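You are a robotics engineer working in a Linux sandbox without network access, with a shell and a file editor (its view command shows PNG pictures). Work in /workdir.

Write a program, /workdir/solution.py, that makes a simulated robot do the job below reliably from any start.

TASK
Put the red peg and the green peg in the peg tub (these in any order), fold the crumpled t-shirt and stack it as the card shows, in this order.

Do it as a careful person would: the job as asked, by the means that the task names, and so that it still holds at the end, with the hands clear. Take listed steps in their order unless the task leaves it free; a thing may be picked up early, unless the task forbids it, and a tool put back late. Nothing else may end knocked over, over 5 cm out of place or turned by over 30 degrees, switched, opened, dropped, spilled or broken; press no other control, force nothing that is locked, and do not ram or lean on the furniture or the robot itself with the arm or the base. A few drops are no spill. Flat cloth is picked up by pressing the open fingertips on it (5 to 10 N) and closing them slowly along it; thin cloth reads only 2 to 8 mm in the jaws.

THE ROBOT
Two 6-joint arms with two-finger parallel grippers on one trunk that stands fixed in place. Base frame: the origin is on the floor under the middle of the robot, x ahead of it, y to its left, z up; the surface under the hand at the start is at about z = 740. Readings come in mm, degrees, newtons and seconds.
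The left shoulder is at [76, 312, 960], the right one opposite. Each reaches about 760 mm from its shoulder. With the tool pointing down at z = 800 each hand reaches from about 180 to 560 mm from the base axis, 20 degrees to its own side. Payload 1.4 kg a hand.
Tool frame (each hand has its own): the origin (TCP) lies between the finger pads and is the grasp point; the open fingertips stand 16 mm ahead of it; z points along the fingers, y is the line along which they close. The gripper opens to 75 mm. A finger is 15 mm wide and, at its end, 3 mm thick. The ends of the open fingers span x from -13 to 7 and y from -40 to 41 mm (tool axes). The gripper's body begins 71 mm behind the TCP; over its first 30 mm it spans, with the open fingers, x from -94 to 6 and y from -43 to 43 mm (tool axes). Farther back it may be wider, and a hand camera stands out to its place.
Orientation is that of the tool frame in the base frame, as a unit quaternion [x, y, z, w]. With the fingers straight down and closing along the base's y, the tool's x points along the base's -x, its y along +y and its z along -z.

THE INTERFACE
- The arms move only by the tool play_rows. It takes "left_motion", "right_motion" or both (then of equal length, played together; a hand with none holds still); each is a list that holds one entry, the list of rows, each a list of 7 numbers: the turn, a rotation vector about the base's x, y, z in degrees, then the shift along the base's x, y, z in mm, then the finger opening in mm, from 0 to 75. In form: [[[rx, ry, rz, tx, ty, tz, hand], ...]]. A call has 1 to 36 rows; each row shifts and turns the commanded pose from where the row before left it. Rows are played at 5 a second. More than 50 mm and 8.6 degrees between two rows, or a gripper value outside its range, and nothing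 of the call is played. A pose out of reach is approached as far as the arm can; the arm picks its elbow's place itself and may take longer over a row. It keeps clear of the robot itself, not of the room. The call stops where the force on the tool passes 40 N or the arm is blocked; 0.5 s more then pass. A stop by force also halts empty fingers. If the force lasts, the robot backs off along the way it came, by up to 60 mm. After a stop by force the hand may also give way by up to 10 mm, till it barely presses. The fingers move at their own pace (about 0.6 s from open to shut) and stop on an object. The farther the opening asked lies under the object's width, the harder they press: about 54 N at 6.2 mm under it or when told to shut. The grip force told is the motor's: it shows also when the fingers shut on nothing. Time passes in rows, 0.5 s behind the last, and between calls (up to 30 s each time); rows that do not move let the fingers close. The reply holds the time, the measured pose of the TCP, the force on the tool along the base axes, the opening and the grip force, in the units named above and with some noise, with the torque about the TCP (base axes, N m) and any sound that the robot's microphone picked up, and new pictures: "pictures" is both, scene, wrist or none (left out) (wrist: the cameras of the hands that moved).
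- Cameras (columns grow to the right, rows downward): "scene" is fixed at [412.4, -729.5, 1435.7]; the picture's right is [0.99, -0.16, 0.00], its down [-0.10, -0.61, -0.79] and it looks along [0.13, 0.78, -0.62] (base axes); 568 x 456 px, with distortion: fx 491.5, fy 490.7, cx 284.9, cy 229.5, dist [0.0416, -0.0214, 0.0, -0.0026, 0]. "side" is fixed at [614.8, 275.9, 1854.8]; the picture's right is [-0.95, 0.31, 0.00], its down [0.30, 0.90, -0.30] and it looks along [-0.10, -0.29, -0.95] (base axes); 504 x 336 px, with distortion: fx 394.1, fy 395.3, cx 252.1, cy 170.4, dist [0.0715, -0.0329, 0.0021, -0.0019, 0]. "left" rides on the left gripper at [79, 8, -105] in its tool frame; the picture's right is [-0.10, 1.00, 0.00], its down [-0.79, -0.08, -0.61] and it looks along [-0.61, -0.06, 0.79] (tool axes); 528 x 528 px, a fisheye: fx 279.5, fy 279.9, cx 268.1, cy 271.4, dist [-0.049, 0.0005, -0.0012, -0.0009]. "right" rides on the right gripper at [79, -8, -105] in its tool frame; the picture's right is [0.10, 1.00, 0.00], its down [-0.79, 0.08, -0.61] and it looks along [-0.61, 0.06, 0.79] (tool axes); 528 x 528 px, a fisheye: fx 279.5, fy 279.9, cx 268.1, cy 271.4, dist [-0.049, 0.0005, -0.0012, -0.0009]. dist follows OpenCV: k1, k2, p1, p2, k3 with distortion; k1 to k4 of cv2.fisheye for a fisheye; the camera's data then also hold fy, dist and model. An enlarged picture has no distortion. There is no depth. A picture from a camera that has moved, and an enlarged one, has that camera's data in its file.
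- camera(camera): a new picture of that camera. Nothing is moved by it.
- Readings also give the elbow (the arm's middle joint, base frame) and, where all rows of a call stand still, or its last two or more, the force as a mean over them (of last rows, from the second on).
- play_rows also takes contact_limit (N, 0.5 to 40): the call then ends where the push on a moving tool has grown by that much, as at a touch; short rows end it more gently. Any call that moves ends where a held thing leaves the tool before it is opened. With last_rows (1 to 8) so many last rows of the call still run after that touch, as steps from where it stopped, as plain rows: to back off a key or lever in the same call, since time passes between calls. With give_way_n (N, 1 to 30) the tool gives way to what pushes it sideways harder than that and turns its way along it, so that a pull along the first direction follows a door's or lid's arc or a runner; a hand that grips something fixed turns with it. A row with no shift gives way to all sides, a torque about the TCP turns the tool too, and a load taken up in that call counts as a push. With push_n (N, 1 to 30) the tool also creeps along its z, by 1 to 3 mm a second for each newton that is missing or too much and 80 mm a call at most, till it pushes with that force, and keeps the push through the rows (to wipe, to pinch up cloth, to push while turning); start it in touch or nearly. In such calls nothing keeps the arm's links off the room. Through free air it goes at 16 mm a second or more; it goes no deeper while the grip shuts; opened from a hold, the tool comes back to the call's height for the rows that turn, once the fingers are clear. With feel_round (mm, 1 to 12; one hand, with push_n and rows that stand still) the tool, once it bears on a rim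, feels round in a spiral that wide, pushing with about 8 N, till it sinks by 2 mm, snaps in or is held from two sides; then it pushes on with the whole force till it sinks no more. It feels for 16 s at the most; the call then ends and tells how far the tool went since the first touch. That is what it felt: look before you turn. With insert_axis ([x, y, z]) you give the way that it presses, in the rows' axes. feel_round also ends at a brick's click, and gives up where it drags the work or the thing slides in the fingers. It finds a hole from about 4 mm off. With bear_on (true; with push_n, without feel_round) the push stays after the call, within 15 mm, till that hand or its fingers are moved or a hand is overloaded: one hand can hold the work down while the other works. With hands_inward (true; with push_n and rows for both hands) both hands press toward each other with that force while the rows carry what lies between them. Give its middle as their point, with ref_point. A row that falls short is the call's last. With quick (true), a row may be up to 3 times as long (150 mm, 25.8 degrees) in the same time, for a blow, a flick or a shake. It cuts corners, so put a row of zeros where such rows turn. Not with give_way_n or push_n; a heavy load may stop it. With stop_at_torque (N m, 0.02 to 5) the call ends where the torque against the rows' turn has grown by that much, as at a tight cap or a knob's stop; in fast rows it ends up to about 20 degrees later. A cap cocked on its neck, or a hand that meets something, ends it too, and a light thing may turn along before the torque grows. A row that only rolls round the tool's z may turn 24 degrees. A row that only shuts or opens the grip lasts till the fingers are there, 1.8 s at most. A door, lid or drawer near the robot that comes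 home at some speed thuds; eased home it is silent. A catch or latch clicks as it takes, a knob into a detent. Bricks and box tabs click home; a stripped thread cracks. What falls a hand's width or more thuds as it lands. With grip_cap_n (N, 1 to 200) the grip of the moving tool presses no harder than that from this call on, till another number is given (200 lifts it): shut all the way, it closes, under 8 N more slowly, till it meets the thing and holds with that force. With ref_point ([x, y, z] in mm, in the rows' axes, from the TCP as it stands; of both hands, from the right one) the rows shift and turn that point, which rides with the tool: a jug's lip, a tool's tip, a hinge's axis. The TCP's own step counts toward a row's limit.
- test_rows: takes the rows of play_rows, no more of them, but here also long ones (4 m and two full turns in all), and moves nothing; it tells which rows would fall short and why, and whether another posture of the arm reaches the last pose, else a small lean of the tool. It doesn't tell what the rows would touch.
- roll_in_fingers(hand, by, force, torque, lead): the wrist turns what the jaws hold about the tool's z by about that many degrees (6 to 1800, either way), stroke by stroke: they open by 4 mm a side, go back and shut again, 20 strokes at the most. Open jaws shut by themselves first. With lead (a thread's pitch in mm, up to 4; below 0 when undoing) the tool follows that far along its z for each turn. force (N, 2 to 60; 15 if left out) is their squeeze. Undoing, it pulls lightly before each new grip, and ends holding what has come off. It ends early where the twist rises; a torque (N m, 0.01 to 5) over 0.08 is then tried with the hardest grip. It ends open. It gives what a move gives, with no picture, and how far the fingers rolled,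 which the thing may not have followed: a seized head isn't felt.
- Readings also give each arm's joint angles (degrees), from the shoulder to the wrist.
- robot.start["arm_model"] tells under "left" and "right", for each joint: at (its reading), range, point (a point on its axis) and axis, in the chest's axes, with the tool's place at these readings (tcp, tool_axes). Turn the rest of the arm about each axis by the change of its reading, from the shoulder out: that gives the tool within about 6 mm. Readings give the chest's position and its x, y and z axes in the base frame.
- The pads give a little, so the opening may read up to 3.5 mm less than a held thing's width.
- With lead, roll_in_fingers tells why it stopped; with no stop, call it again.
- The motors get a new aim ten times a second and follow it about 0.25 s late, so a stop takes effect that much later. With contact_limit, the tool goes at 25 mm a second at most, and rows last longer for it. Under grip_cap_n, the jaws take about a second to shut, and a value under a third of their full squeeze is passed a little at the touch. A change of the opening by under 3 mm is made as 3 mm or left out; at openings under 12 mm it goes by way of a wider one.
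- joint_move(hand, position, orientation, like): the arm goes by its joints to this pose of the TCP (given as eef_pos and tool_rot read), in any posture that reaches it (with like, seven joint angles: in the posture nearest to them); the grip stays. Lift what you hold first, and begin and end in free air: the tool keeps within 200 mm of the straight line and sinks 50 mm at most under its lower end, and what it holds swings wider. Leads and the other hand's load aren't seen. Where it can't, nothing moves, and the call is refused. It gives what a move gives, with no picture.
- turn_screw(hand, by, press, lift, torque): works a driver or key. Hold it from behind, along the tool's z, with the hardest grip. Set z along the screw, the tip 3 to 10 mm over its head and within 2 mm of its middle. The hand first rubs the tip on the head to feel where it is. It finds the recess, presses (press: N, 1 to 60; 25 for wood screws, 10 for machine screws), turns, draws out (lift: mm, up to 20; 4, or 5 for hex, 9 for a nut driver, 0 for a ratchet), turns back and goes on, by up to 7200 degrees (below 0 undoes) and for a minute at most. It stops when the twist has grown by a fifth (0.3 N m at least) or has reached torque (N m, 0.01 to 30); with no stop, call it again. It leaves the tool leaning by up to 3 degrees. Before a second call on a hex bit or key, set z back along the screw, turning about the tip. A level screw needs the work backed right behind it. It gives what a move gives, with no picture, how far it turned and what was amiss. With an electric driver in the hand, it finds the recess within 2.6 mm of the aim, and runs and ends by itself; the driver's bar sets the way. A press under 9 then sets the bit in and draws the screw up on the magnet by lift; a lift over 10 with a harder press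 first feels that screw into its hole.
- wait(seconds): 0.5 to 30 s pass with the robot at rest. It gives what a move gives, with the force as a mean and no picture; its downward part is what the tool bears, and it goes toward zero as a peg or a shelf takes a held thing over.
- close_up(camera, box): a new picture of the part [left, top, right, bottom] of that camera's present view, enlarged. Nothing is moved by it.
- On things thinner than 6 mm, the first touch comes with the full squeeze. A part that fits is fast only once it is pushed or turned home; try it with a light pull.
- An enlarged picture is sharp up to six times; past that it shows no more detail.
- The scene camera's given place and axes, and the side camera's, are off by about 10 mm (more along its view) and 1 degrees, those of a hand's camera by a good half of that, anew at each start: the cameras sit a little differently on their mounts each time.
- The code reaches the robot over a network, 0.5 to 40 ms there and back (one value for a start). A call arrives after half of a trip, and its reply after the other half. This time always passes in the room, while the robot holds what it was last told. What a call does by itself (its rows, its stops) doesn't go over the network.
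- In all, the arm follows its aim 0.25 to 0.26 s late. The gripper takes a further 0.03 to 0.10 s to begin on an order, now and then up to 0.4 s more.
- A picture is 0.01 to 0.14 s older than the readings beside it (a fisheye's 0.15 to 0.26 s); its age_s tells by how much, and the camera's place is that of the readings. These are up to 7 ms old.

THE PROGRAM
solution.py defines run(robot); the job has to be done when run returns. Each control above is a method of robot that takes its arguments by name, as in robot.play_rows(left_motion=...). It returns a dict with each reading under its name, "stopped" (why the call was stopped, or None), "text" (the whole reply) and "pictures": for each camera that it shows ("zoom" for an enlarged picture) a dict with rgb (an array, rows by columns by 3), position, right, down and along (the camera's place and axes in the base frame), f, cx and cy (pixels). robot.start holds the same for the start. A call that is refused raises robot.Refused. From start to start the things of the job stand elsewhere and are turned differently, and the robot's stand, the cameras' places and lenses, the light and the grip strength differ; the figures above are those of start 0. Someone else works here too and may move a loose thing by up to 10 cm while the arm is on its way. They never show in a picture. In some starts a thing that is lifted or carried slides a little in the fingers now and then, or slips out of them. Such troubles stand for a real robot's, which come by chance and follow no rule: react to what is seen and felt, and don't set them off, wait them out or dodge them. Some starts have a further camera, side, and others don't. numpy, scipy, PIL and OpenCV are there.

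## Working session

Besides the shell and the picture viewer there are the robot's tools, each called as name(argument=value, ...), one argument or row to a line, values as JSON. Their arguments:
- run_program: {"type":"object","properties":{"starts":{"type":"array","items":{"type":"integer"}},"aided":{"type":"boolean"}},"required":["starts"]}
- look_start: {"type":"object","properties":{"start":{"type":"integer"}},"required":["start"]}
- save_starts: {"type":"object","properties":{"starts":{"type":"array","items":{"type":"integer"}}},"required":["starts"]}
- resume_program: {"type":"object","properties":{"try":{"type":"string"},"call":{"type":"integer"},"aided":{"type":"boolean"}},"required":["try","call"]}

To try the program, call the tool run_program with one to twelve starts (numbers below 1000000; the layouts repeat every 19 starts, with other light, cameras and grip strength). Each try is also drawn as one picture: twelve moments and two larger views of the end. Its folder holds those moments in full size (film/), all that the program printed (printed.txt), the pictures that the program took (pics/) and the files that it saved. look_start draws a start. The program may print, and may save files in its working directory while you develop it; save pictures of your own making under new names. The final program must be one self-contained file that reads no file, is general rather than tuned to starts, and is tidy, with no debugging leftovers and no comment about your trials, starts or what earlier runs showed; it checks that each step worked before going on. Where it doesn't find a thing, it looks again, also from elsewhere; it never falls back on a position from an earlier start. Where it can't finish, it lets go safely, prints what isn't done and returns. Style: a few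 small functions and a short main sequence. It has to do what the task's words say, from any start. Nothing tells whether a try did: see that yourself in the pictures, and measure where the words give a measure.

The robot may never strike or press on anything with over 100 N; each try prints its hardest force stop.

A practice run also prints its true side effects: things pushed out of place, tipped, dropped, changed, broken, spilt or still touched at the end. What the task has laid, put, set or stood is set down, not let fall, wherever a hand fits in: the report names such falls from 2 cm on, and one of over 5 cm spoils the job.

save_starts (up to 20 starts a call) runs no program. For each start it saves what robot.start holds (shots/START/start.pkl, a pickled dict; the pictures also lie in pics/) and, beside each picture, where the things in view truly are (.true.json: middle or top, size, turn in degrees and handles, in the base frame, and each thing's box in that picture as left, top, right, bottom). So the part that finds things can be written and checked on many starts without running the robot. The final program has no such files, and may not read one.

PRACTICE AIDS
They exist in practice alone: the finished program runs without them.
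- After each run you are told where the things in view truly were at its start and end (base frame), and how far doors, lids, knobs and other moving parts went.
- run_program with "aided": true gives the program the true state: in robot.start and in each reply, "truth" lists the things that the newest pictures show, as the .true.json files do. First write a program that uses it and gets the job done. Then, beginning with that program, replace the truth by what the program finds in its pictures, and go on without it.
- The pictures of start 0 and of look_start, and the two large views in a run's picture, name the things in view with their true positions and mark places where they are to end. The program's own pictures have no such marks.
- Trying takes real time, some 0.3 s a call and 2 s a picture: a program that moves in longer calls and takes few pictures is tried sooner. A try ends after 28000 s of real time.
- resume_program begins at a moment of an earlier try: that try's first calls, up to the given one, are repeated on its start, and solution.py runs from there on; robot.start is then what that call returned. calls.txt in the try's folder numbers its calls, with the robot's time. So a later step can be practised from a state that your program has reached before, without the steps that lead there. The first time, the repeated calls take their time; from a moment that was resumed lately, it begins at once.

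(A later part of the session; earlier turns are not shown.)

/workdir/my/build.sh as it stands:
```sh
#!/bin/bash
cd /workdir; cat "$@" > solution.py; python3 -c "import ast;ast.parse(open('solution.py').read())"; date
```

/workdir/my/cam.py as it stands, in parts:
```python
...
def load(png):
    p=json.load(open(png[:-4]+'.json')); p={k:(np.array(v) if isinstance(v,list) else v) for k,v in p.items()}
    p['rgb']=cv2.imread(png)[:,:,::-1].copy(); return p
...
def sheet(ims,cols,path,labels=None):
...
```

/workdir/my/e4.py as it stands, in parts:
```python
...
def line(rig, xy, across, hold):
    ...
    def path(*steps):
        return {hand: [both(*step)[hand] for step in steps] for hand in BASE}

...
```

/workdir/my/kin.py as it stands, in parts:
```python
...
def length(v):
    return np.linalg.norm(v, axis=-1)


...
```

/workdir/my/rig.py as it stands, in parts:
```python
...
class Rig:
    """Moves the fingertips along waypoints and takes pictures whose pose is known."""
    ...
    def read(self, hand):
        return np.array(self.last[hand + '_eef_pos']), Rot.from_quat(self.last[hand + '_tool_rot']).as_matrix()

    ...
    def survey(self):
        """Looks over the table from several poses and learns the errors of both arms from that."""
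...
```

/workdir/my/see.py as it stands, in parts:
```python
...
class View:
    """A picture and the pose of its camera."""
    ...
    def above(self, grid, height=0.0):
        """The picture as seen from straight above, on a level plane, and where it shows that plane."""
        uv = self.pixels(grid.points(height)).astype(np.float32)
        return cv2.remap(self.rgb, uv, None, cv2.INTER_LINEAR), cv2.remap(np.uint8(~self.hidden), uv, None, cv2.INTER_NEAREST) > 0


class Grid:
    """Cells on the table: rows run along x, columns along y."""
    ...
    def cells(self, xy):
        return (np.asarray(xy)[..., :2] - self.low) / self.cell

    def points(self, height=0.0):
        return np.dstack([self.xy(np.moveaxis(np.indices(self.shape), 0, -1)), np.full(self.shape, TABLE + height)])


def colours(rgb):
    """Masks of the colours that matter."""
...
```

View /workdir/runs/014_start16/film.png

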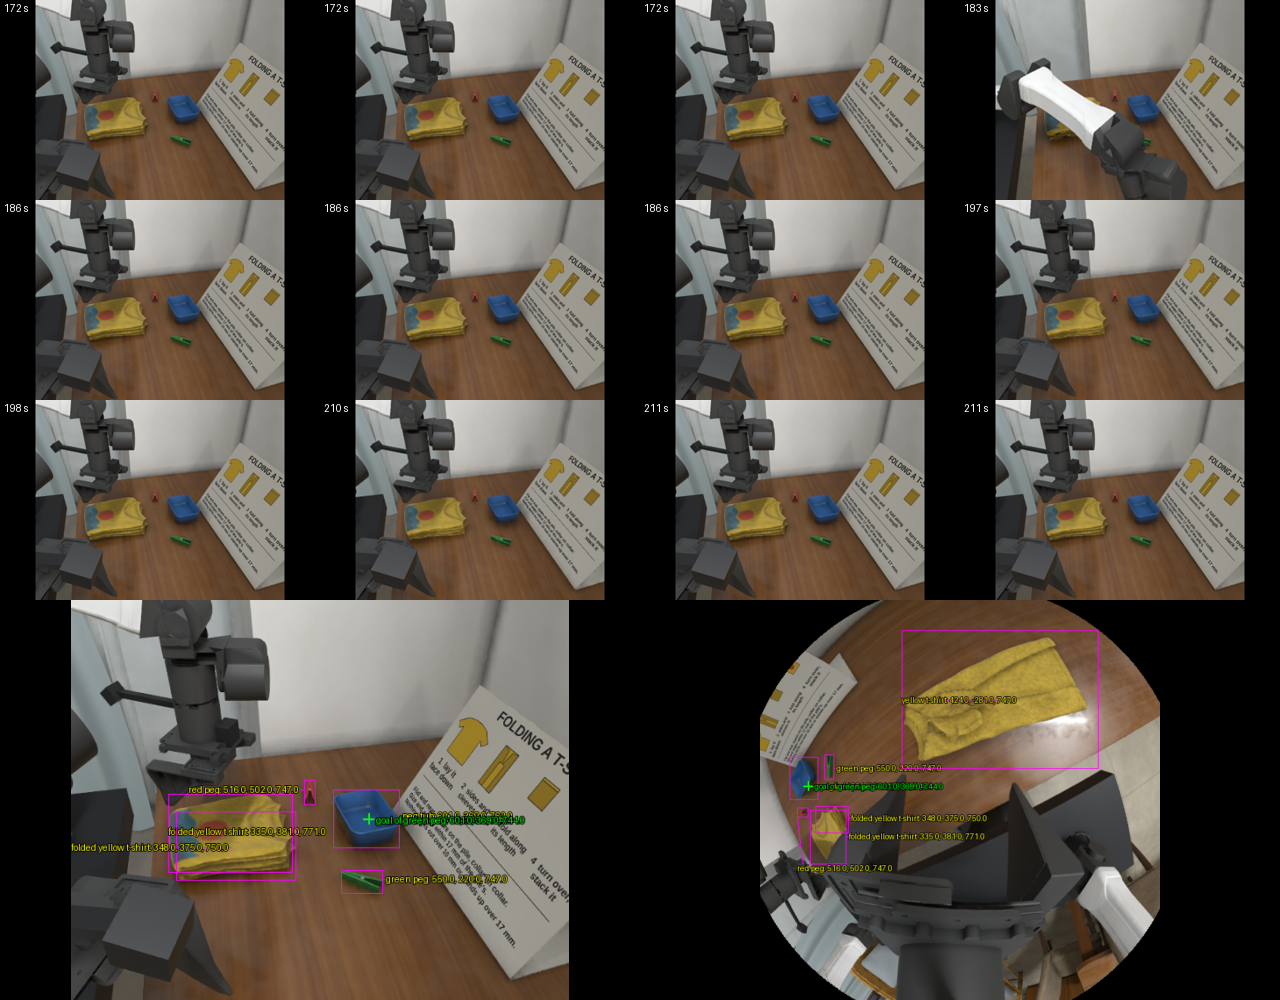

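```bash
cd /workdir && cat my/maps.py; cat my/cam.py; ls runs/007_start0 runs/007_start0/pics | head -60
```

```text
import sys,glob,json,pickle
exec(open('my/kin.py').read())
sys.path.insert(0,'my'); import cam
ims=[]
for i in range(19):
    th={}
    for f in glob.glob(f'shots/{i}/pics/*.true.json'):
        for t in json.load(open(f))['things']:
            if 'centre' in t: th[t['name']+str(t['centre'][2] if 'folded' in t['name'] else '')]=t
    fs=glob.glob(f'shots/{i}/pics/000_side.png') or glob.glob(f'shots/{i}/pics/000_scene.png')
    s=3.2
    im=np.ascontiguousarray(cam.top(cam.load(fs[0]),x0=0,x1=900,y0=-750,y1=550,s=s))
    px=lambda p:(int((550-p[1])/s),int((900-p[0])/s))
    for k,t in th.items():
        if 'size' in t:
            a,b=way(t['yaw']),way(t['yaw']+90); c=np.array(t['centre'][:2])
            cv2.polylines(im,[np.array([px(c+u*a*t['size'][0]/2+v*b*t['size'][1]/2) for u,v in((1,1),(1,-1),(-1,-1),(-1,1))])],True,(0,255,255),1)
    cv2.circle(im,px((60,300)),int(600/s),(255,0,255),1); cv2.circle(im,px((60,-300)),int(600/s),(0,255,0),1)
    for x in (200,400,600): cv2.line(im,px((x,550)),px((x,-750)),(200,200,200),1)
    for y in (0,-400): cv2.line(im,px((0,y)),px((900,y)),(200,200,200),1)
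    ims.append(im)
cam.sheet(ims,5,'my/a.png',list(range(19)))
import numpy as np, cv2, json
def load(png):
    p=json.load(open(png[:-4]+'.json')); p={k:(np.array(v) if isinstance(v,list) else v) for k,v in p.items()}
    p['rgb']=cv2.imread(png)[:,:,::-1].copy(); return p
def project(p,X):
    d=np.asarray(X,float)-p['position']
    x,y,z=d@p['right'],d@p['down'],d@p['along']
    k=p.get('dist')
    if p.get('model')=='fisheye':
        r=np.hypot(x,y)+1e-9; t=np.arctan2(r,z); t2=t*t
        s=t*(1+t2*(k[0]+t2*(k[1]+t2*(k[2]+t2*k[3]))))/r
        u,v=x*s,y*s; bad=t>1.05
    else:
        bad=z<10; z=np.maximum(z,10); u,v=x/z,y/z
        if k is not None:
            r2=u*u+v*v; bad=bad|(r2>1.2); s=1+r2*(k[0]+r2*(k[1]+r2*k[4]))
            u,v=u*s+2*k[2]*u*v+k[3]*(r2+2*u*u), v*s+k[2]*(r2+2*v*v)+2*k[3]*u*v
    u=u*p['f']+p['cx']; v=v*p.get('fy',p['f'])+p['cy']
    return np.stack([np.where(bad,-99,u),np.where(bad,-99,v)],-1)
def top(p,z=740,x0=-50,x1=1000,y0=-800,y1=700,s=3):
    xs=np.arange(x1,x0,-s); ys=np.arange(y1,y0,-s)
    X,Y=np.meshgrid(xs,ys,indexing='ij')
    uv=project(p,np.stack([X,Y,np.full(X.shape,z)],-1)).astype(np.float32)
    return cv2.remap(p['rgb'],uv[...,0],uv[...,1],cv2.INTER_LINEAR)
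def sheet(ims,cols,path,labels=None):
    h=max(i.shape[0] for i in ims); w=max(i.shape[1] for i in ims)
    rows=(len(ims)+cols-1)//cols
    c=np.zeros((rows*h,cols*w,3),np.uint8)
    for n,i in enumerate(ims):
        i=np.ascontiguousarray(i)
        if i.ndim==2: i=np.dstack([i]*3)
        if labels: cv2.putText(i,str(labels[n]),(4,18),0,0.6,(255,255,255),2)
        c[n//cols*h:n//cols*h+i.shape[0],n%cols*w:n%cols*w+i.shape[1]]=i
    cv2.imwrite(path,c[:,:,::-1])
def rays(p,uv):
    uv=np.asarray(uv,float); sh=uv.shape[:-1]; uv=uv.reshape(-1,2)
    a=(uv[:,0]-p['cx'])/p['f']; b=(uv[:,1]-p['cy'])/p.get('fy',p['f']); k=p.get('dist')
    if p.get('model')=='fisheye':
        r=np.hypot(a,b)+1e-12; t=r.copy()
        for _ in range(10):
            t2=t*t; t=r/(1+t2*(k[0]+t2*(k[1]+t2*(k[2]+t2*k[3]))))
        d=np.stack([np.sin(t)*a/r,np.sin(t)*b/r,np.cos(t)],1)
    else:
        if k is not None:
            ab=cv2.undistortPoints(np.stack([a,b],1)[:,None],np.eye(3),np.array(k,float))[:,0]; a,b=ab.T
        d=np.stack([a,b,np.ones_like(a)],1); d/=np.linalg.norm(d,axis=1)[:,None]
    return (d@np.array([p['right'],p['down'],p['along']])).reshape(*sh,3)
def hit(p,uv,z):
    d=rays(p,uv); return p['position']+d*((z-p['position'][2])/d[...,2])[...,None]
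runs/007_start0:
calls.txt
film
film.png
k01_start.pkl
k02_line.pkl
k03_line.pkl
k04_hang.pkl
k05_any.pkl
k06_hang.pkl
k07_hem.pkl
log.txt
pics
printed.txt
rig.pkl
solution.py

runs/007_start0/pics:
000_left.json
000_left.png
000_right.json
000_right.png
000_scene.json
000_scene.png
000_side.json
000_side.png
002_left.json
002_left.png
003_right.json
003_right.png
005_left.json
005_left.png
006_right.json
006_right.png
009_left.json
009_left.png
010_right.json
010_right.png
012_left.json
012_left.png
013_right.json
013_right.png
016_left.json
016_left.png
017_right.json
017_right.png
019_left.json
019_left.png
020_right.json
020_right.png
021_left.json
021_left.png
023_right.json
023_right.png
024_scene.json
024_scene.png
026_right.json
026_right.png
027_scene.json
027_scene.png
```

```bash
cd /workdir && cat > my/e7.py <<'EOF'


def run(robot):
    rig = Rig(robot)
    views = rig.survey()
    things = {}
    for r in (robot.start, *(robot.camera(camera=c) for c in ('left', 'right', 'scene'))):
        for t in r.get('truth', []):
            if 'centre' in t:
                things[t['name'] + (str(int(t['centre'][2])) if 'folded' in t['name'] else '')] = t
    pickle.dump(dict(views=[vars(v) for v in views], things=things, errors=rig.errors, table=rig.table, hidden=rig.hidden), open('survey.pkl', 'wb'))
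EOF
my/build.sh my/kin.py my/see.py my/rig.py my/dev.py my/e7.py
```

```text
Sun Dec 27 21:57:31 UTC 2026
```

run_program(
  starts=[0,1,2,3,4,5,6,7,8,9],
  aided=true,
)

```text
start 0: the program ran to its end; ended at 24 s after 21 calls; force stops 0; side effects: none; picture: runs/015_start0/film.png
truly, at the start (base frame, mm): red peg middle [528.0, 279.0, 747.0], turned -81.0 degrees; peg tub top [612.0, 145.0, 744.0], turned -69.0 degrees; green peg middle [588.0, 2.0, 747.0], turned -97.0 degrees; yellow t-shirt middle [423.0, -103.0, 768.0], its own corners (two of the hem, then the upper outer ends) [[411.0, -158.0, 741.0], [335.0, -71.0, 742.0], [332.0, -78.0, 742.0], [473.0, -118.0, 741.0]], the middle of its top edge [469.0, -44.0, 745.0], 19% lying open; folded yellow t-shirt middle [338.0, 155.0, 771.0], turned -91.0 degrees; folded yellow t-shirt middle [348.0, 145.0, 750.0], turned -93.0 degrees; peg tub middle [612.0, 145.0, 762.0], turned -69.0 degrees
truly, at the end (base frame, mm): red peg middle [528.0, 279.0, 747.0], turned -81.0 degrees; peg tub top [612.0, 145.0, 744.0], turned -69.0 degrees; green peg middle [588.0, 2.0, 747.0], turned -97.0 degrees; yellow t-shirt middle [423.0, -103.0, 768.0], its own corners (two of the hem, then the upper outer ends) [[411.0, -158.0, 741.0], [335.0, -71.0, 742.0], [332.0, -78.0, 742.0], [473.0, -118.0, 741.0]], the middle of its top edge [469.0, -44.0, 745.0], 19% lying open; folded yellow t-shirt middle [338.0, 155.0, 771.0], turned -91.0 degrees; folded yellow t-shirt middle [348.0, 145.0, 750.0], turned -93.0 degrees

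start 1: the program ran to its end; ended at 23 s after 21 calls; force stops 0; side effects: none; picture: runs/015_start1/film.png
truly, at the start (base frame, mm): red peg middle [544.0, 384.0, 747.0], turned 161.0 degrees; peg tub top [602.0, 241.0, 744.0], turned -93.0 degrees; green peg middle [524.0, 64.0, 747.0], turned -139.0 degrees; yellow t-shirt middle [431.0, -85.0, 768.0], its own corners (two of the hem, then the upper outer ends) [[399.0, -131.0, 741.0], [363.0, -20.0, 742.0], [358.0, -26.0, 742.0], [472.0, -118.0, 741.0]], the middle of its top edge [497.0, -49.0, 745.0], 19% lying open; folded yellow t-shirt middle [289.0, 263.0, 771.0], turned -81.0 degrees; folded yellow t-shirt middle [303.0, 264.0, 750.0], turned -83.0 degrees
truly, at the end (base frame, mm): red peg middle [544.0, 384.0, 747.0], turned 161.0 degrees; peg tub top [602.0, 241.0, 744.0], turned -93.0 degrees; green peg middle [524.0, 64.0, 747.0], turned -139.0 degrees; yellow t-shirt middle [431.0, -85.0, 768.0], its own corners (two of the hem, then the upper outer ends) [[399.0, -131.0, 741.0], [363.0, -20.0, 742.0], [358.0, -26.0, 742.0], [472.0, -118.0, 741.0]], the middle of its top edge [497.0, -49.0, 745.0], 19% lying open; folded yellow t-shirt middle [289.0, 263.0, 771.0], turned -81.0 degrees; folded yellow t-shirt middle [303.0, 264.0, 750.0], turned -83.0 degrees; peg tub middle [602.0, 241.0, 762.0], turned -93.0 degrees

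start 2: the program ran to its end; ended at 18 s after 21 calls; force stops 0; side effects: none; picture: runs/015_start2/film.png
truly, at the start (base frame, mm): red peg middle [480.0, 167.0, 747.0], turned -90.0 degrees; peg tub top [523.0, 34.0, 744.0], turned -121.0 degrees; green peg middle [539.0, 221.0, 747.0], turned -96.0 degrees; yellow t-shirt middle [417.0, -168.0, 768.0], its own corners (two of the hem, then the upper outer ends) [[378.0, -209.0, 741.0], [358.0, -96.0, 742.0], [352.0, -100.0, 742.0], [452.0, -206.0, 741.0]], the middle of its top edge [487.0, -141.0, 745.0], 19% lying open; folded yellow t-shirt middle [280.0, 123.0, 771.0], turned -87.0 degrees; folded yellow t-shirt middle [293.0, 118.0, 750.0], turned -90.0 degrees; peg tub middle [523.0, 34.0, 762.0], turned -121.0 degrees
truly, at the end (base frame, mm): red peg middle [480.0, 167.0, 747.0], turned -90.0 degrees; peg tub top [523.0, 34.0, 744.0], turned -121.0 degrees; green peg middle [539.0, 221.0, 747.0], turned -96.0 degrees; yellow t-shirt middle [417.0, -168.0, 768.0], its own corners (two of the hem, then the upper outer ends) [[378.0, -209.0, 741.0], [358.0, -96.0, 742.0], [352.0, -100.0, 742.0], [452.0, -206.0, 741.0]], the middle of its top edge [487.0, -141.0, 745.0], 19% lying open; folded yellow t-shirt middle [280.0, 123.0, 771.0], turned -87.0 degrees; folded yellow t-shirt middle [293.0, 118.0, 750.0], turned -90.0 degrees; peg tub middle [523.0, 34.0, 762.0], turned -121.0 degrees

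start 3: the program ran to its end; ended at 24 s after 21 calls; force stops 0; side effects: none; picture: runs/015_start3/film.png
truly, at the start (base frame, mm): red peg middle [661.0, 269.0, 747.0], turned 1.0 degrees; peg tub top [607.0, 151.0, 744.0], turned -76.0 degrees; green peg middle [460.0, -35.0, 747.0], turned -133.0 degrees; yellow t-shirt middle [430.0, -224.0, 768.0], its own corners (two of the hem, then the upper outer ends) [[395.0, -268.0, 741.0], [365.0, -157.0, 742.0], [359.0, -162.0, 742.0], [469.0, -259.0, 741.0]], the middle of its top edge [497.0, -191.0, 745.0], 19% lying open; folded yellow t-shirt middle [336.0, 130.0, 771.0], turned -87.0 degrees; folded yellow t-shirt middle [349.0, 125.0, 750.0], turned -89.0 degrees
truly, at the end (base frame, mm): red peg middle [661.0, 269.0, 747.0], turned 1.0 degrees; peg tub top [607.0, 151.0, 744.0], turned -76.0 degrees; green peg middle [460.0, -35.0, 747.0], turned -133.0 degrees; yellow t-shirt middle [430.0, -224.0, 768.0], its own corners (two of the hem, then the upper outer ends) [[395.0, -268.0, 741.0], [365.0, -157.0, 742.0], [359.0, -162.0, 742.0], [469.0, -259.0, 741.0]], the middle of its top edge [497.0, -191.0, 745.0], 19% lying open; folded yellow t-shirt middle [336.0, 130.0, 771.0], turned -87.0 degrees; folded yellow t-shirt middle [349.0, 125.0, 750.0], turned -89.0 degrees

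start 4: the program ran to its end; ended at 23 s after 21 calls; force stops 0; side effects: none; picture: runs/015_start4/film.png
truly, at the start (base frame, mm): red peg middle [512.0, 42.0, 747.0], turned -105.0 degrees; peg tub top [638.0, 106.0, 744.0], turned -98.0 degrees; green peg middle [422.0, 256.0, 747.0], turned -151.0 degrees; yellow t-shirt middle [508.0, -284.0, 768.0], its own corners (two of the hem, then the upper outer ends) [[485.0, -335.0, 741.0], [429.0, -234.0, 742.0], [425.0, -240.0, 742.0], [555.0, -308.0, 741.0]], the middle of its top edge [566.0, -236.0, 745.0], 19% lying open; folded yellow t-shirt middle [330.0, 106.0, 771.0], turned -91.0 degrees; folded yellow t-shirt middle [340.0, 96.0, 750.0], turned -94.0 degrees
truly, at the end (base frame, mm): red peg middle [512.0, 42.0, 747.0], turned -105.0 degrees; peg tub top [638.0, 106.0, 744.0], turned -98.0 degrees; green peg middle [422.0, 256.0, 747.0], turned -151.0 degrees; yellow t-shirt middle [508.0, -284.0, 768.0], its own corners (two of the hem, then the upper outer ends) [[485.0, -335.0, 741.0], [429.0, -234.0, 742.0], [425.0, -240.0, 742.0], [555.0, -308.0, 741.0]], the middle of its top edge [566.0, -236.0, 745.0], 19% lying open; folded yellow t-shirt middle [330.0, 106.0, 771.0], turned -91.0 degrees; folded yellow t-shirt middle [340.0, 96.0, 750.0], turned -94.0 degrees

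start 5: the program ran to its end; ended at 23 s after 21 calls; force stops 0; side effects: none; picture: runs/015_start5/film.png
truly, at the start (base frame, mm): red peg middle [478.0, 160.0, 747.0], turned -53.0 degrees; peg tub top [659.0, 115.0, 744.0], turned -81.0 degrees; green peg middle [555.0, -94.0, 747.0], turned 26.0 degrees; yellow t-shirt middle [395.0, -221.0, 768.0], its own corners (two of the hem, then the upper outer ends) [[379.0, -275.0, 741.0], [310.0, -182.0, 742.0], [306.0, -189.0, 742.0], [444.0, -239.0, 741.0]], the middle of its top edge [445.0, -165.0, 745.0], 19% lying open; folded yellow t-shirt middle [283.0, 70.0, 771.0], turned -85.0 degrees; folded yellow t-shirt middle [296.0, 66.0, 750.0], turned -88.0 degrees
truly, at the end (base frame, mm): red peg middle [478.0, 160.0, 747.0], turned -53.0 degrees; peg tub top [659.0, 115.0, 744.0], turned -81.0 degrees; green peg middle [555.0, -94.0, 747.0], turned 26.0 degrees; yellow t-shirt middle [395.0, -221.0, 768.0], its own corners (two of the hem, then the upper outer ends) [[379.0, -275.0, 741.0], [310.0, -182.0, 742.0], [306.0, -189.0, 742.0], [444.0, -239.0, 741.0]], the middle of its top edge [445.0, -165.0, 745.0], 19% lying open; folded yellow t-shirt middle [283.0, 70.0, 771.0], turned -85.0 degrees; folded yellow t-shirt middle [296.0, 66.0, 750.0], turned -88.0 degrees

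start 6: the program ran to its end; ended at 14 s after 21 calls; force stops 0; side effects: none; picture: runs/015_start6/film.png
truly, at the start (base frame, mm): red peg middle [491.0, 198.0, 747.0], turned -164.0 degrees; peg tub top [558.0, 88.0, 744.0], turned -90.0 degrees; green peg middle [468.0, -95.0, 747.0], turned -135.0 degrees; yellow t-shirt middle [350.0, -276.0, 768.0], its own corners (two of the hem, then the upper outer ends) [[327.0, -327.0, 741.0], [270.0, -227.0, 742.0], [266.0, -233.0, 742.0], [396.0, -300.0, 741.0]], the middle of its top edge [406.0, -227.0, 745.0], 19% lying open; folded yellow t-shirt middle [287.0, 130.0, 771.0], turned -89.0 degrees; folded yellow t-shirt middle [298.0, 123.0, 750.0], turned -91.0 degrees; peg tub middle [558.0, 88.0, 762.0], turned -90.0 degrees
truly, at the end (base frame, mm): red peg middle [491.0, 198.0, 747.0], turned -164.0 degrees; peg tub top [558.0, 88.0, 744.0], turned -90.0 degrees; green peg middle [468.0, -95.0, 747.0], turned -135.0 degrees; yellow t-shirt middle [350.0, -276.0, 768.0], its own corners (two of the hem, then the upper outer ends) [[327.0, -327.0, 741.0], [270.0, -227.0, 742.0], [266.0, -233.0, 742.0], [396.0, -300.0, 741.0]], the middle of its top edge [406.0, -227.0, 745.0], 19% lying open; folded yellow t-shirt middle [287.0, 130.0, 771.0], turned -89.0 degrees; folded yellow t-shirt middle [298.0, 123.0, 750.0], turned -91.0 degrees

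start 7: the program ran to its end; ended at 22 s after 21 calls; force stops 0; side effects: none; picture: runs/015_start7/film.png
truly, at the start (base frame, mm): red peg middle [656.0, 147.0, 747.0], turned -7.0 degrees; peg tub top [588.0, -114.0, 744.0], turned -103.0 degrees; green peg middle [392.0, -62.0, 747.0], turned -124.0 degrees; yellow t-shirt middle [483.0, -253.0, 768.0], its own corners (two of the hem, then the upper outer ends) [[471.0, -308.0, 741.0], [395.0, -222.0, 742.0], [392.0, -229.0, 742.0], [533.0, -267.0, 741.0]], the middle of its top edge [528.0, -193.0, 745.0], 19% lying open; peg tub middle [588.0, -114.0, 762.0], turned -103.0 degrees; folded yellow t-shirt middle [339.0, 109.0, 771.0], turned -86.0 degrees; folded yellow t-shirt middle [352.0, 104.0, 750.0], turned -89.0 degrees
truly, at the end (base frame, mm): red peg middle [656.0, 147.0, 747.0], turned -7.0 degrees; peg tub top [588.0, -114.0, 744.0], turned -103.0 degrees; green peg middle [392.0, -62.0, 747.0], turned -124.0 degrees; yellow t-shirt middle [483.0, -253.0, 768.0], its own corners (two of the hem, then the upper outer ends) [[471.0, -308.0, 741.0], [395.0, -222.0, 742.0], [392.0, -229.0, 742.0], [533.0, -267.0, 741.0]], the middle of its top edge [528.0, -193.0, 745.0], 19% lying open; folded yellow t-shirt middle [339.0, 109.0, 771.0], turned -86.0 degrees; folded yellow t-shirt middle [352.0, 104.0, 750.0], turned -89.0 degrees

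start 8: the program ran to its end; ended at 23 s after 21 calls; force stops 0; side effects: none; picture: runs/015_start8/film.png
truly, at the start (base frame, mm): red peg middle [514.0, 354.0, 747.0], turned -82.0 degrees; peg tub top [655.0, 145.0, 744.0], turned -97.0 degrees; green peg middle [534.0, 137.0, 747.0], turned -96.0 degrees; yellow t-shirt middle [383.0, -155.0, 768.0], its own corners (two of the hem, then the upper outer ends) [[352.0, -201.0, 741.0], [315.0, -92.0, 742.0], [309.0, -97.0, 742.0], [424.0, -187.0, 741.0]], the middle of its top edge [449.0, -118.0, 745.0], 19% lying open; folded yellow t-shirt middle [285.0, 207.0, 771.0], turned -95.0 degrees; folded yellow t-shirt middle [295.0, 194.0, 750.0], turned -97.0 degrees
truly, at the end (base frame, mm): red peg middle [514.0, 354.0, 747.0], turned -82.0 degrees; peg tub top [655.0, 145.0, 744.0], turned -97.0 degrees; green peg middle [534.0, 137.0, 747.0], turned -96.0 degrees; yellow t-shirt middle [383.0, -155.0, 768.0], its own corners (two of the hem, then the upper outer ends) [[352.0, -201.0, 741.0], [315.0, -92.0, 742.0], [309.0, -97.0, 742.0], [424.0, -187.0, 741.0]], the middle of its top edge [449.0, -118.0, 745.0], 19% lying open; folded yellow t-shirt middle [285.0, 207.0, 771.0], turned -95.0 degrees; folded yellow t-shirt middle [295.0, 194.0, 750.0], turned -97.0 degrees

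start 9: the program ran to its end; ended at 23 s after 21 calls; force stops 0; side effects: none; picture: runs/015_start9/film.png
truly, at the start (base frame, mm): red peg middle [158.0, 562.0, 747.0], turned 39.0 degrees; peg tub top [297.0, 492.0, 744.0], turned -45.0 degrees; green peg middle [348.0, 335.0, 747.0], turned 124.0 degrees; yellow t-shirt middle [342.0, 133.0, 768.0], its own corners (two of the hem, then the upper outer ends) [[353.0, 78.0, 741.0], [248.0, 127.0, 742.0], [249.0, 119.0, 742.0], [394.0, 140.0, 741.0]], the middle of its top edge [360.0, 206.0, 745.0], 19% lying open; folded yellow t-shirt middle [127.0, 297.0, 771.0], turned -46.0 degrees; folded yellow t-shirt middle [141.0, 297.0, 750.0], turned -49.0 degrees; peg tub middle [297.0, 492.0, 762.0], turned -45.0 degrees; folding card middle [625.0, 385.0, 873.0], turned -57.0 degrees
truly, at the end (base frame, mm): red peg middle [158.0, 562.0, 747.0], turned 39.0 degrees; peg tub top [297.0, 492.0, 744.0], turned -45.0 degrees; green peg middle [348.0, 335.0, 747.0], turned 124.0 degrees; yellow t-shirt middle [342.0, 133.0, 768.0], its own corners (two of the hem, then the upper outer ends) [[353.0, 78.0, 741.0], [248.0, 127.0, 742.0], [249.0, 119.0, 742.0], [394.0, 140.0, 741.0]], the middle of its top edge [360.0, 206.0, 745.0], 19% lying open; folded yellow t-shirt middle [127.0, 297.0, 771.0], turned -46.0 degrees; folded yellow t-shirt middle [141.0, 297.0, 750.0], turned -49.0 degrees; peg tub middle [297.0, 492.0, 762.0], turned -45.0 degrees; folding card middle [625.0, 385.0, 873.0], turned -57.0 degrees
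```

run_program(
  starts=[10,11,12,13,14,15,16,17,18],
  aided=true,
)

```text
start 10: the program ran to its end; ended at 23 s after 21 calls; force stops 0; side effects: none; picture: runs/016_start10/film.png
truly, at the start (base frame, mm): red peg middle [519.0, 255.0, 747.0], turned 139.0 degrees; peg tub top [606.0, -23.0, 744.0], turned -90.0 degrees; green peg middle [508.0, 20.0, 747.0], turned -102.0 degrees; yellow t-shirt middle [498.0, -250.0, 768.0], its own corners (two of the hem, then the upper outer ends) [[475.0, -301.0, 741.0], [420.0, -199.0, 742.0], [415.0, -206.0, 742.0], [544.0, -275.0, 741.0]], the middle of its top edge [556.0, -202.0, 745.0], 19% lying open; folded yellow t-shirt middle [336.0, 64.0, 771.0], turned -90.0 degrees; folded yellow t-shirt middle [347.0, 55.0, 750.0], turned -92.0 degrees; peg tub middle [606.0, -23.0, 762.0], turned -90.0 degrees
truly, at the end (base frame, mm): red peg middle [519.0, 255.0, 747.0], turned 139.0 degrees; peg tub top [606.0, -23.0, 744.0], turned -90.0 degrees; green peg middle [508.0, 20.0, 747.0], turned -102.0 degrees; yellow t-shirt middle [498.0, -250.0, 768.0], its own corners (two of the hem, then the upper outer ends) [[475.0, -301.0, 741.0], [420.0, -199.0, 742.0], [415.0, -206.0, 742.0], [544.0, -275.0, 741.0]], the middle of its top edge [556.0, -202.0, 745.0], 19% lying open; folded yellow t-shirt middle [336.0, 64.0, 771.0], turned -90.0 degrees; folded yellow t-shirt middle [347.0, 55.0, 750.0], turned -92.0 degrees

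start 11: the program ran to its end; ended at 23 s after 21 calls; force stops 0; side effects: none; picture: runs/016_start11/film.png
truly, at the start (base frame, mm): red peg middle [514.0, 268.0, 747.0], turned 62.0 degrees; peg tub top [624.0, 158.0, 744.0], turned -73.0 degrees; green peg middle [583.0, -59.0, 747.0], turned -95.0 degrees; yellow t-shirt middle [472.0, -200.0, 768.0], its own corners (two of the hem, then the upper outer ends) [[454.0, -253.0, 741.0], [389.0, -158.0, 742.0], [385.0, -165.0, 742.0], [521.0, -220.0, 741.0]], the middle of its top edge [525.0, -147.0, 745.0], 19% lying open; folded yellow t-shirt middle [338.0, 93.0, 771.0], turned -81.0 degrees; folded yellow t-shirt middle [352.0, 92.0, 750.0], turned -84.0 degrees
truly, at the end (base frame, mm): red peg middle [514.0, 268.0, 747.0], turned 62.0 degrees; peg tub top [624.0, 158.0, 744.0], turned -73.0 degrees; green peg middle [583.0, -59.0, 747.0], turned -95.0 degrees; yellow t-shirt middle [472.0, -200.0, 768.0], its own corners (two of the hem, then the upper outer ends) [[454.0, -253.0, 741.0], [389.0, -158.0, 742.0], [385.0, -165.0, 742.0], [521.0, -220.0, 741.0]], the middle of its top edge [525.0, -147.0, 745.0], 19% lying open; folded yellow t-shirt middle [338.0, 93.0, 771.0], turned -81.0 degrees; folded yellow t-shirt middle [352.0, 92.0, 750.0], turned -84.0 degrees

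start 12: the program ran to its end; ended at 22 s after 21 calls; force stops 0; side effects: none; picture: runs/016_start12/film.png
truly, at the start (base frame, mm): red peg middle [578.0, 63.0, 747.0], turned 88.0 degrees; peg tub top [690.0, 37.0, 744.0], turned -78.0 degrees; green peg middle [407.0, -87.0, 747.0], turned -104.0 degrees; yellow t-shirt middle [485.0, -233.0, 768.0], its own corners (two of the hem, then the upper outer ends) [[442.0, -269.0, 741.0], [435.0, -154.0, 742.0], [428.0, -157.0, 742.0], [516.0, -274.0, 741.0]], the middle of its top edge [558.0, -213.0, 745.0], 19% lying open; folded yellow t-shirt middle [330.0, 93.0, 771.0], turned -86.0 degrees; folded yellow t-shirt middle [344.0, 88.0, 750.0], turned -88.0 degrees
truly, at the end (base frame, mm): red peg middle [578.0, 63.0, 747.0], turned 88.0 degrees; peg tub top [690.0, 37.0, 744.0], turned -78.0 degrees; green peg middle [407.0, -87.0, 747.0], turned -104.0 degrees; yellow t-shirt middle [485.0, -233.0, 768.0], its own corners (two of the hem, then the upper outer ends) [[442.0, -269.0, 741.0], [435.0, -154.0, 742.0], [428.0, -157.0, 742.0], [516.0, -274.0, 741.0]], the middle of its top edge [558.0, -213.0, 745.0], 19% lying open; folded yellow t-shirt middle [330.0, 93.0, 771.0], turned -86.0 degrees; folded yellow t-shirt middle [344.0, 88.0, 750.0], turned -88.0 degrees

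start 13: the program ran to its end; ended at 22 s after 21 calls; force stops 0; side effects: none; picture: runs/016_start13/film.png
truly, at the start (base frame, mm): red peg middle [458.0, 167.0, 747.0], turned -80.0 degrees; peg tub top [564.0, 155.0, 744.0], turned -69.0 degrees; green peg middle [591.0, -87.0, 747.0], turned 108.0 degrees; yellow t-shirt middle [398.0, -207.0, 768.0], its own corners (two of the hem, then the upper outer ends) [[356.0, -245.0, 741.0], [347.0, -129.0, 742.0], [340.0, -133.0, 742.0], [430.0, -249.0, 741.0]], the middle of its top edge [471.0, -187.0, 745.0], 19% lying open; folded yellow t-shirt middle [278.0, 148.0, 771.0], turned -89.0 degrees; folded yellow t-shirt middle [289.0, 140.0, 750.0], turned -92.0 degrees; peg tub middle [564.0, 155.0, 762.0], turned -69.0 degrees
truly, at the end (base frame, mm): red peg middle [458.0, 167.0, 747.0], turned -80.0 degrees; peg tub top [564.0, 155.0, 744.0], turned -69.0 degrees; green peg middle [591.0, -87.0, 747.0], turned 108.0 degrees; yellow t-shirt middle [398.0, -207.0, 768.0], its own corners (two of the hem, then the upper outer ends) [[356.0, -245.0, 741.0], [347.0, -129.0, 742.0], [340.0, -133.0, 742.0], [430.0, -249.0, 741.0]], the middle of its top edge [471.0, -187.0, 745.0], 19% lying open; folded yellow t-shirt middle [278.0, 148.0, 771.0], turned -89.0 degrees; folded yellow t-shirt middle [289.0, 140.0, 750.0], turned -92.0 degrees; peg tub middle [564.0, 155.0, 762.0], turned -69.0 degrees

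start 14: the program ran to its end; ended at 23 s after 21 calls; force stops 0; side effects: none; picture: runs/016_start14/film.png
truly, at the start (base frame, mm): red peg middle [543.0, 275.0, 747.0], turned -105.0 degrees; peg tub top [651.0, 265.0, 744.0], turned -113.0 degrees; green peg middle [620.0, 32.0, 747.0], turned 142.0 degrees; yellow t-shirt middle [484.0, -160.0, 768.0], its own corners (two of the hem, then the upper outer ends) [[450.0, -205.0, 741.0], [418.0, -94.0, 742.0], [412.0, -99.0, 742.0], [524.0, -194.0, 741.0]], the middle of its top edge [551.0, -126.0, 745.0], 19% lying open; folded yellow t-shirt middle [336.0, 216.0, 771.0], turned -89.0 degrees; folded yellow t-shirt middle [347.0, 208.0, 750.0], turned -91.0 degrees
truly, at the end (base frame, mm): red peg middle [543.0, 275.0, 747.0], turned -105.0 degrees; peg tub top [651.0, 265.0, 744.0], turned -113.0 degrees; green peg middle [620.0, 32.0, 747.0], turned 142.0 degrees; yellow t-shirt middle [484.0, -160.0, 768.0], its own corners (two of the hem, then the upper outer ends) [[450.0, -205.0, 741.0], [418.0, -94.0, 742.0], [412.0, -99.0, 742.0], [524.0, -194.0, 741.0]], the middle of its top edge [551.0, -126.0, 745.0], 19% lying open; folded yellow t-shirt middle [336.0, 216.0, 771.0], turned -89.0 degrees; folded yellow t-shirt middle [347.0, 208.0, 750.0], turned -91.0 degrees

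start 15: the program ran to its end; ended at 22 s after 21 calls; force stops 0; side effects: none; picture: runs/016_start15/film.png
truly, at the start (base frame, mm): red peg middle [566.0, 199.0, 747.0], turned -28.0 degrees; peg tub top [617.0, 52.0, 744.0], turned -87.0 degrees; green peg middle [383.0, -14.0, 747.0], turned 146.0 degrees; yellow t-shirt middle [438.0, -199.0, 768.0], its own corners (two of the hem, then the upper outer ends) [[401.0, -241.0, 741.0], [377.0, -128.0, 742.0], [371.0, -133.0, 742.0], [475.0, -236.0, 741.0]], the middle of its top edge [507.0, -170.0, 745.0], 19% lying open; folded yellow t-shirt middle [295.0, 176.0, 771.0], turned -98.0 degrees; folded yellow t-shirt middle [304.0, 161.0, 750.0], turned -101.0 degrees; peg tub middle [617.0, 52.0, 762.0], turned -87.0 degrees
truly, at the end (base frame, mm): red peg middle [566.0, 199.0, 747.0], turned -28.0 degrees; peg tub top [617.0, 52.0, 744.0], turned -87.0 degrees; green peg middle [383.0, -14.0, 747.0], turned 146.0 degrees; yellow t-shirt middle [438.0, -199.0, 768.0], its own corners (two of the hem, then the upper outer ends) [[401.0, -241.0, 741.0], [377.0, -128.0, 742.0], [371.0, -133.0, 742.0], [475.0, -236.0, 741.0]], the middle of its top edge [507.0, -170.0, 745.0], 19% lying open; folded yellow t-shirt middle [295.0, 176.0, 771.0], turned -98.0 degrees; folded yellow t-shirt middle [304.0, 161.0, 750.0], turned -101.0 degrees

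start 16: the program ran to its end; ended at 23 s after 21 calls; force stops 0; side effects: none; picture: runs/016_start16/film.png
truly, at the start (base frame, mm): red peg middle [516.0, 502.0, 747.0], turned -102.0 degrees; peg tub top [601.0, 369.0, 744.0], turned -85.0 degrees; green peg middle [550.0, 220.0, 747.0], turned -38.0 degrees; yellow t-shirt middle [496.0, 47.0, 768.0], its own corners (two of the hem, then the upper outer ends) [[495.0, -10.0, 741.0], [404.0, 62.0, 742.0], [402.0, 55.0, 742.0], [548.0, 42.0, 741.0]], the middle of its top edge [531.0, 113.0, 745.0], 19% lying open; folded yellow t-shirt middle [335.0, 381.0, 771.0], turned -87.0 degrees; folded yellow t-shirt middle [348.0, 375.0, 750.0], turned -89.0 degrees
truly, at the end (base frame, mm): red peg middle [516.0, 502.0, 747.0], turned -102.0 degrees; peg tub top [601.0, 369.0, 744.0], turned -85.0 degrees; green peg middle [550.0, 220.0, 747.0], turned -38.0 degrees; yellow t-shirt middle [496.0, 47.0, 768.0], its own corners (two of the hem, then the upper outer ends) [[495.0, -10.0, 741.0], [404.0, 62.0, 742.0], [402.0, 55.0, 742.0], [548.0, 42.0, 741.0]], the middle of its top edge [531.0, 113.0, 745.0], 19% lying open; folded yellow t-shirt middle [335.0, 381.0, 771.0], turned -87.0 degrees; folded yellow t-shirt middle [348.0, 375.0, 750.0], turned -89.0 degrees; peg tub middle [601.0, 369.0, 762.0], turned -85.0 degrees

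start 17: the program ran to its end; ended at 23 s after 21 calls; force stops 0; side effects: none; picture: runs/016_start17/film.png
truly, at the start (base frame, mm): red peg middle [552.0, 112.0, 747.0], turned -114.0 degrees; peg tub top [583.0, -26.0, 744.0], turned -28.0 degrees; green peg middle [567.0, 277.0, 747.0], turned 164.0 degrees; yellow t-shirt middle [463.0, -197.0, 768.0], its own corners (two of the hem, then the upper outer ends) [[438.0, -247.0, 741.0], [386.0, -144.0, 742.0], [382.0, -150.0, 742.0], [508.0, -224.0, 741.0]], the middle of its top edge [523.0, -152.0, 745.0], 19% lying open; folded yellow t-shirt middle [313.0, 180.0, 771.0], turned -88.0 degrees; peg tub middle [583.0, -26.0, 762.0], turned -28.0 degrees; folded yellow t-shirt middle [324.0, 173.0, 750.0], turned -91.0 degrees
truly, at the end (base frame, mm): red peg middle [552.0, 112.0, 747.0], turned -114.0 degrees; peg tub top [583.0, -26.0, 744.0], turned -28.0 degrees; green peg middle [567.0, 277.0, 747.0], turned 164.0 degrees; yellow t-shirt middle [463.0, -197.0, 768.0], its own corners (two of the hem, then the upper outer ends) [[438.0, -247.0, 741.0], [386.0, -144.0, 742.0], [382.0, -150.0, 742.0], [508.0, -224.0, 741.0]], the middle of its top edge [523.0, -152.0, 745.0], 19% lying open; folded yellow t-shirt middle [313.0, 180.0, 771.0], turned -88.0 degrees; folded yellow t-shirt middle [324.0, 173.0, 750.0], turned -91.0 degrees

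start 18: the program ran to its end; ended at 22 s after 21 calls; force stops 0; side effects: none; picture: runs/016_start18/film.png
truly, at the start (base frame, mm): red peg middle [522.0, 191.0, 747.0], turned 64.0 degrees; peg tub top [669.0, 175.0, 744.0], turned -83.0 degrees; green peg middle [620.0, -22.0, 747.0], turned -67.0 degrees; yellow t-shirt middle [403.0, -144.0, 768.0], its own corners (two of the hem, then the upper outer ends) [[401.0, -200.0, 741.0], [311.0, -127.0, 742.0], [309.0, -134.0, 742.0], [455.0, -149.0, 741.0]], the middle of its top edge [438.0, -77.0, 745.0], 19% lying open; folded yellow t-shirt middle [337.0, 170.0, 771.0], turned -91.0 degrees; folded yellow t-shirt middle [347.0, 161.0, 750.0], turned -93.0 degrees
truly, at the end (base frame, mm): red peg middle [522.0, 191.0, 747.0], turned 64.0 degrees; peg tub top [669.0, 175.0, 744.0], turned -83.0 degrees; green peg middle [620.0, -22.0, 747.0], turned -67.0 degrees; yellow t-shirt middle [403.0, -144.0, 768.0], its own corners (two of the hem, then the upper outer ends) [[401.0, -200.0, 741.0], [311.0, -127.0, 742.0], [309.0, -134.0, 742.0], [455.0, -149.0, 741.0]], the middle of its top edge [438.0, -77.0, 745.0], 19% lying open; folded yellow t-shirt middle [337.0, 170.0, 771.0], turned -91.0 degrees; folded yellow t-shirt middle [347.0, 161.0, 750.0], turned -93.0 degrees
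```

```bash
cd /workdir; cat > my/sv.py <<'EOF'
import sys,glob,pickle
exec(''.join(open(f'/workdir/my/{n}.py').read() for n in ('kin','see')))
sys.path.insert(0,'/workdir/my'); import cam
def view_of(d):
    v=View.__new__(View); vars(v).update(d); return v
def survey(i):
    d=pickle.load(open(glob.glob(f'/workdir/runs/01[56]_start{i}/survey.pkl')[0],'rb'))
    d['views']=[view_of(v) for v in d['views']]; return d
EOF
cat > my/t8.py <<'EOF'
exec(open('/workdir/my/sv.py').read())
G=Grid((60,-760),(860,640),4.0)
ims=[]
for i in range(19):
    d=survey(i)
    acc=np.zeros((*G.shape,3)); w=np.zeros(G.shape); wood=np.zeros(G.shape,bool); seen_any=wood.copy()
    for v in d['views']:
        rgb,seen=v.above(G); k=seen/length(G.points()-v.place)**8
        acc+=rgb*k[...,None]; w+=k; wood|=ndimage.binary_opening(colours(rgb)['wood']&seen,iterations=2); seen_any|=seen
    im=np.uint8(acc/(w[...,None]+1e-40)); im[wood]=im[wood]//2+np.uint8([0,0,0])
    im=np.ascontiguousarray(im[::-1,::-1]); px=lambda q:tuple(np.int32(np.array(G.shape)-1-G.cells(q))[::-1].tolist())
    for x in (200,400,600): cv2.line(im,px((x,640)),px((x,-760)),(200,200,200),1)
    for y in (0,-400): cv2.line(im,px((0,y)),px((900,y)),(200,200,200),1)
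    ims.append(im)
cam.sheet(ims,4,'my/a.png',list(range(19)))
EOF
python3 my/t8.py
```

```text
(no output)
```

View /workdir/my/a.png

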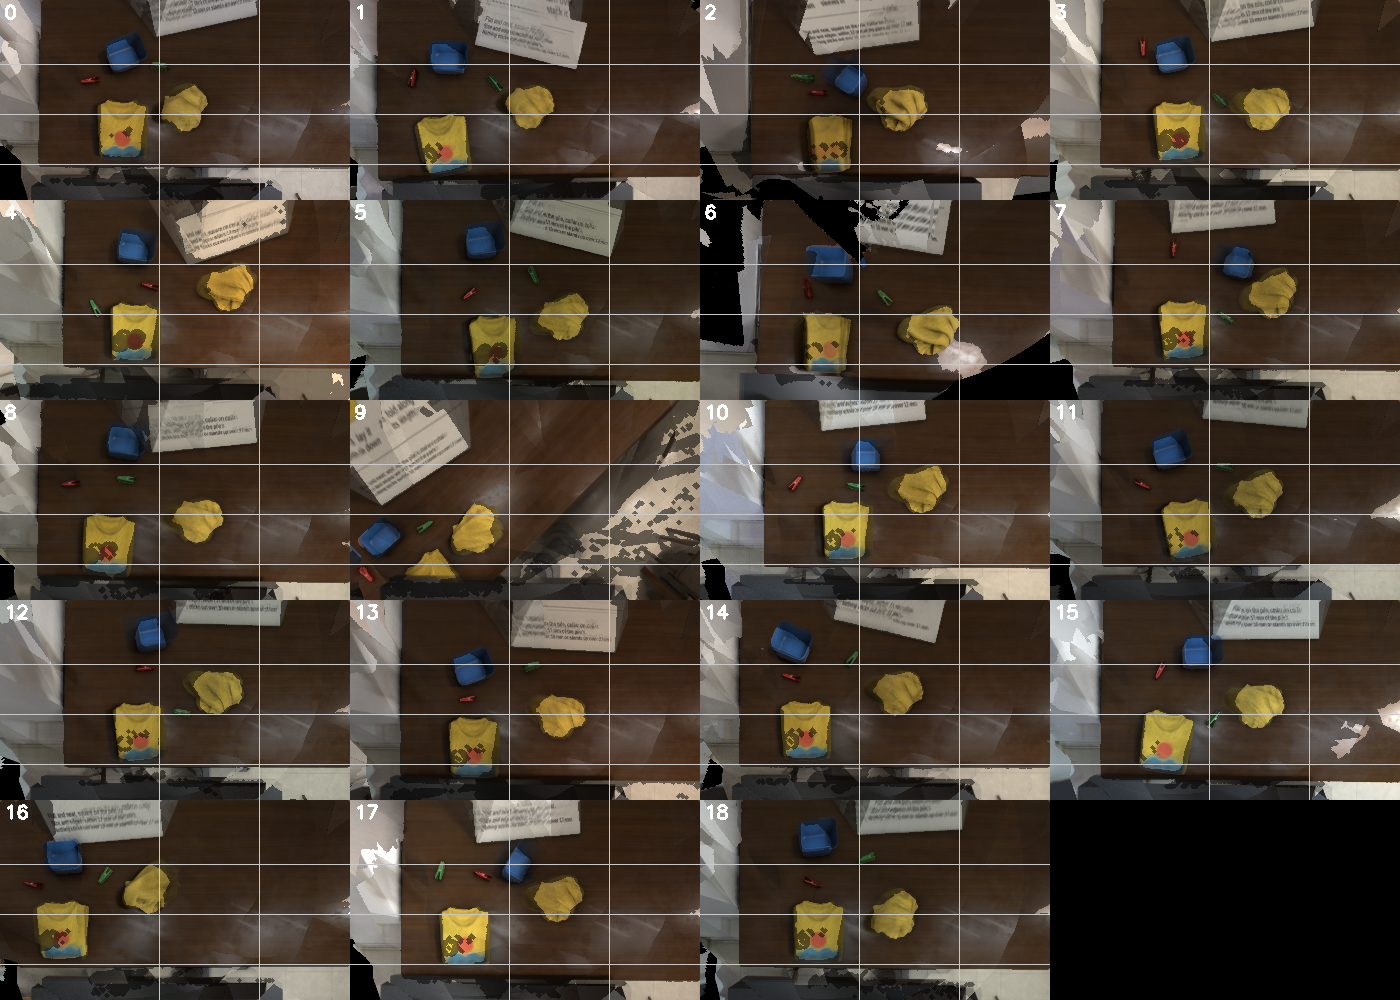

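```bash
cd /workdir && cut -c1-330 runs/015_start2/log.txt runs/015_start6/log.txt; grep -l "out of reach" runs/01[56]_*/log.txt; grep -h calib runs/01[56]_*/log.txt | awk 'NR%3==0' | tr '\n' ' '
```

```text
  [1.5|3] l [255 469 965] e[-44 209 -15  -1   1   8] F[-1 -1  0] w74.9 f0 r [ 308 -153  968] e[-22  -3 -12   0   1 -13] F[5 3 1] w74.9 f0 the left forearm leant on something, up to 27 N stops so far: 1 stopped in row 5 (left hand): the arm was blocked; the commanded pose is now the measured one
  [2.5|11] l [255 455 966] e[-175  226   46   -2    1   -3] F[-3  0 -3] w74.9 f0 r [ 328 -179  961] e[-102  151   41    0    0   23] F[-1  0  0] w74.9 f0 the left forearm leant on something, up to 35 N stops so far: 2 stopped in row 3 (left hand): the arm was blocked; the commanded pose is now the measured one
  [3.5|16] l [254 446 967] e[-223  314   27    0   14   38] F[-1  0 -1] w74.9 f0 r [ 335 -193  961] e[-105  227   11   -1    1   69] F[1 1 1] w74.9 f0 the left forearm leant on something, up to 23 N stops so far: 3 stopped in row 3 (left hand): the arm was blocked; the commanded pose is now the measured one
  [4.5|20] l [252 438 967] e[-97 309  36  -1   3  87] F[-2  0  0] w74.9 f0 r [ 338 -194  959] e[-141    8   29   -4    7  -49] F[2 1 0] w74.9 f0 the left forearm leant on something, up to 17 N stops so far: 4 stopped in row 2 (left hand): the arm was blocked; the commanded pose is now the measured one
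  [5.6|25] l [246 433 971] e[ -82  322 -137  -27   18  145] F[-2 -1 -1] w74.9 f0 r [ 339 -199  960] e[-60 201   0  -1   0 -57] F[ 0 -1  0] w74.9 f0 the left forearm leant on something, up to 15 N stops so far: 5 stopped in row 3 (left hand): the arm was blocked; the commanded pose is now the measured one
  [11.4|34] l [261 301 979] e[ 1  1 -1  0  0  0] F[-2  0 -1] w74.9 f0 r [ 300 -215 1090] e[0 0 0 0 0 0] F[1 4 3] w74.9 f0 the left forearm leant on something, up to 12 N stops so far: 5
calib 1442 0.19
calib 1549 0.17
calib 1452 0.15
  [1.1|1] l [222 444 959] e[-77 184 -21  -2   2  11] F[-1 -1  0] w75.0 f0 r [ 335 -194  963] e[  5 -44 -17   0   0 -16] F[2 1 0] w75.0 f0 the left forearm leant on something, up to 23 N stops so far: 1 stopped in row 3 (left hand): the arm was blocked; the commanded pose is now the measured one
  [2.2|5] l [220 429 961] e[-210  200   40   -3    3   -1] F[-2  0  0] w75.0 f0 r [ 347 -213  959] e[-83 117  39   0   0  21] F[1 1 0] w75.0 f0 the left forearm leant on something, up to 35 N stops so far: 2 stopped in row 3 (left hand): the arm was blocked (forearm on something outside); the commanded pose is now the measured o
  [3.2|11] l [218 415 962] e[-259  284   22   -1   17   40] F[ 6  3 -1] w75.0 f0 r [ 352 -226  959] e[-88 194   9   0   0  66] F[-2 -1  0] w75.0 f0 the left forearm leant on something, up to 36 N stops so far: 3 stopped in row 3 (left hand): the arm was blocked; the commanded pose is now the measured one
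  [4.2|19] l [215 411 962] e[-133  283   32    0    6   90] F[0 1 1] w75.0 f0 r [ 356 -226  958] e[-123  -25   28   -3    8  -52] F[4 0 2] w75.0 f0 the left forearm leant on something, up to 25 N stops so far: 4 stopped in row 2 (left hand): the arm was blocked; the commanded pose is now the measured one
  [5.2|28] l [210 404 967] e[-117  294 -142  -25   20  149] F[4 2 1] w75.0 f0 r [ 356 -230  958] e[-44 170  -2   0   0 -60] F[-2 -2 -2] w75.0 f0 the left forearm leant on something, up to 17 N stops so far: 5 stopped in row 2 (left hand): the arm was blocked; the commanded pose is now the measured one
  [7.0|40] l [205 379 974] e[-53  80  -6  -2   7  32] F[0 1 0] w75.0 f0 r [ 343 -225  989] e[  50   -9 -100   20   10 -107] F[3 1 1] w75.0 f0 the left forearm leant on something, up to 29 N stops so far: 6 stopped in row 6 (left hand): the arm was blocked (forearm on something outside); the commanded pose is now the measured one
calib 1083 0.2
calib 1673 0.19
calib 1727 0.18
calib 1333 0.19 calib 1174 0.2 calib 1452 0.15 calib 1644 0.14 calib 1164 0.25 calib 1382 0.18 calib 1727 0.18 calib 1311 0.22 calib 1656 0.15 calib 1416 0.2 calib 1309 0.17 calib 982 0.23 calib 1617 0.14 calib 1179 0.21 calib 1168 0.2 calib 1466 0.14 calib 1361 0.18 calib 1271 0.2 calib 1556 0.13 
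```

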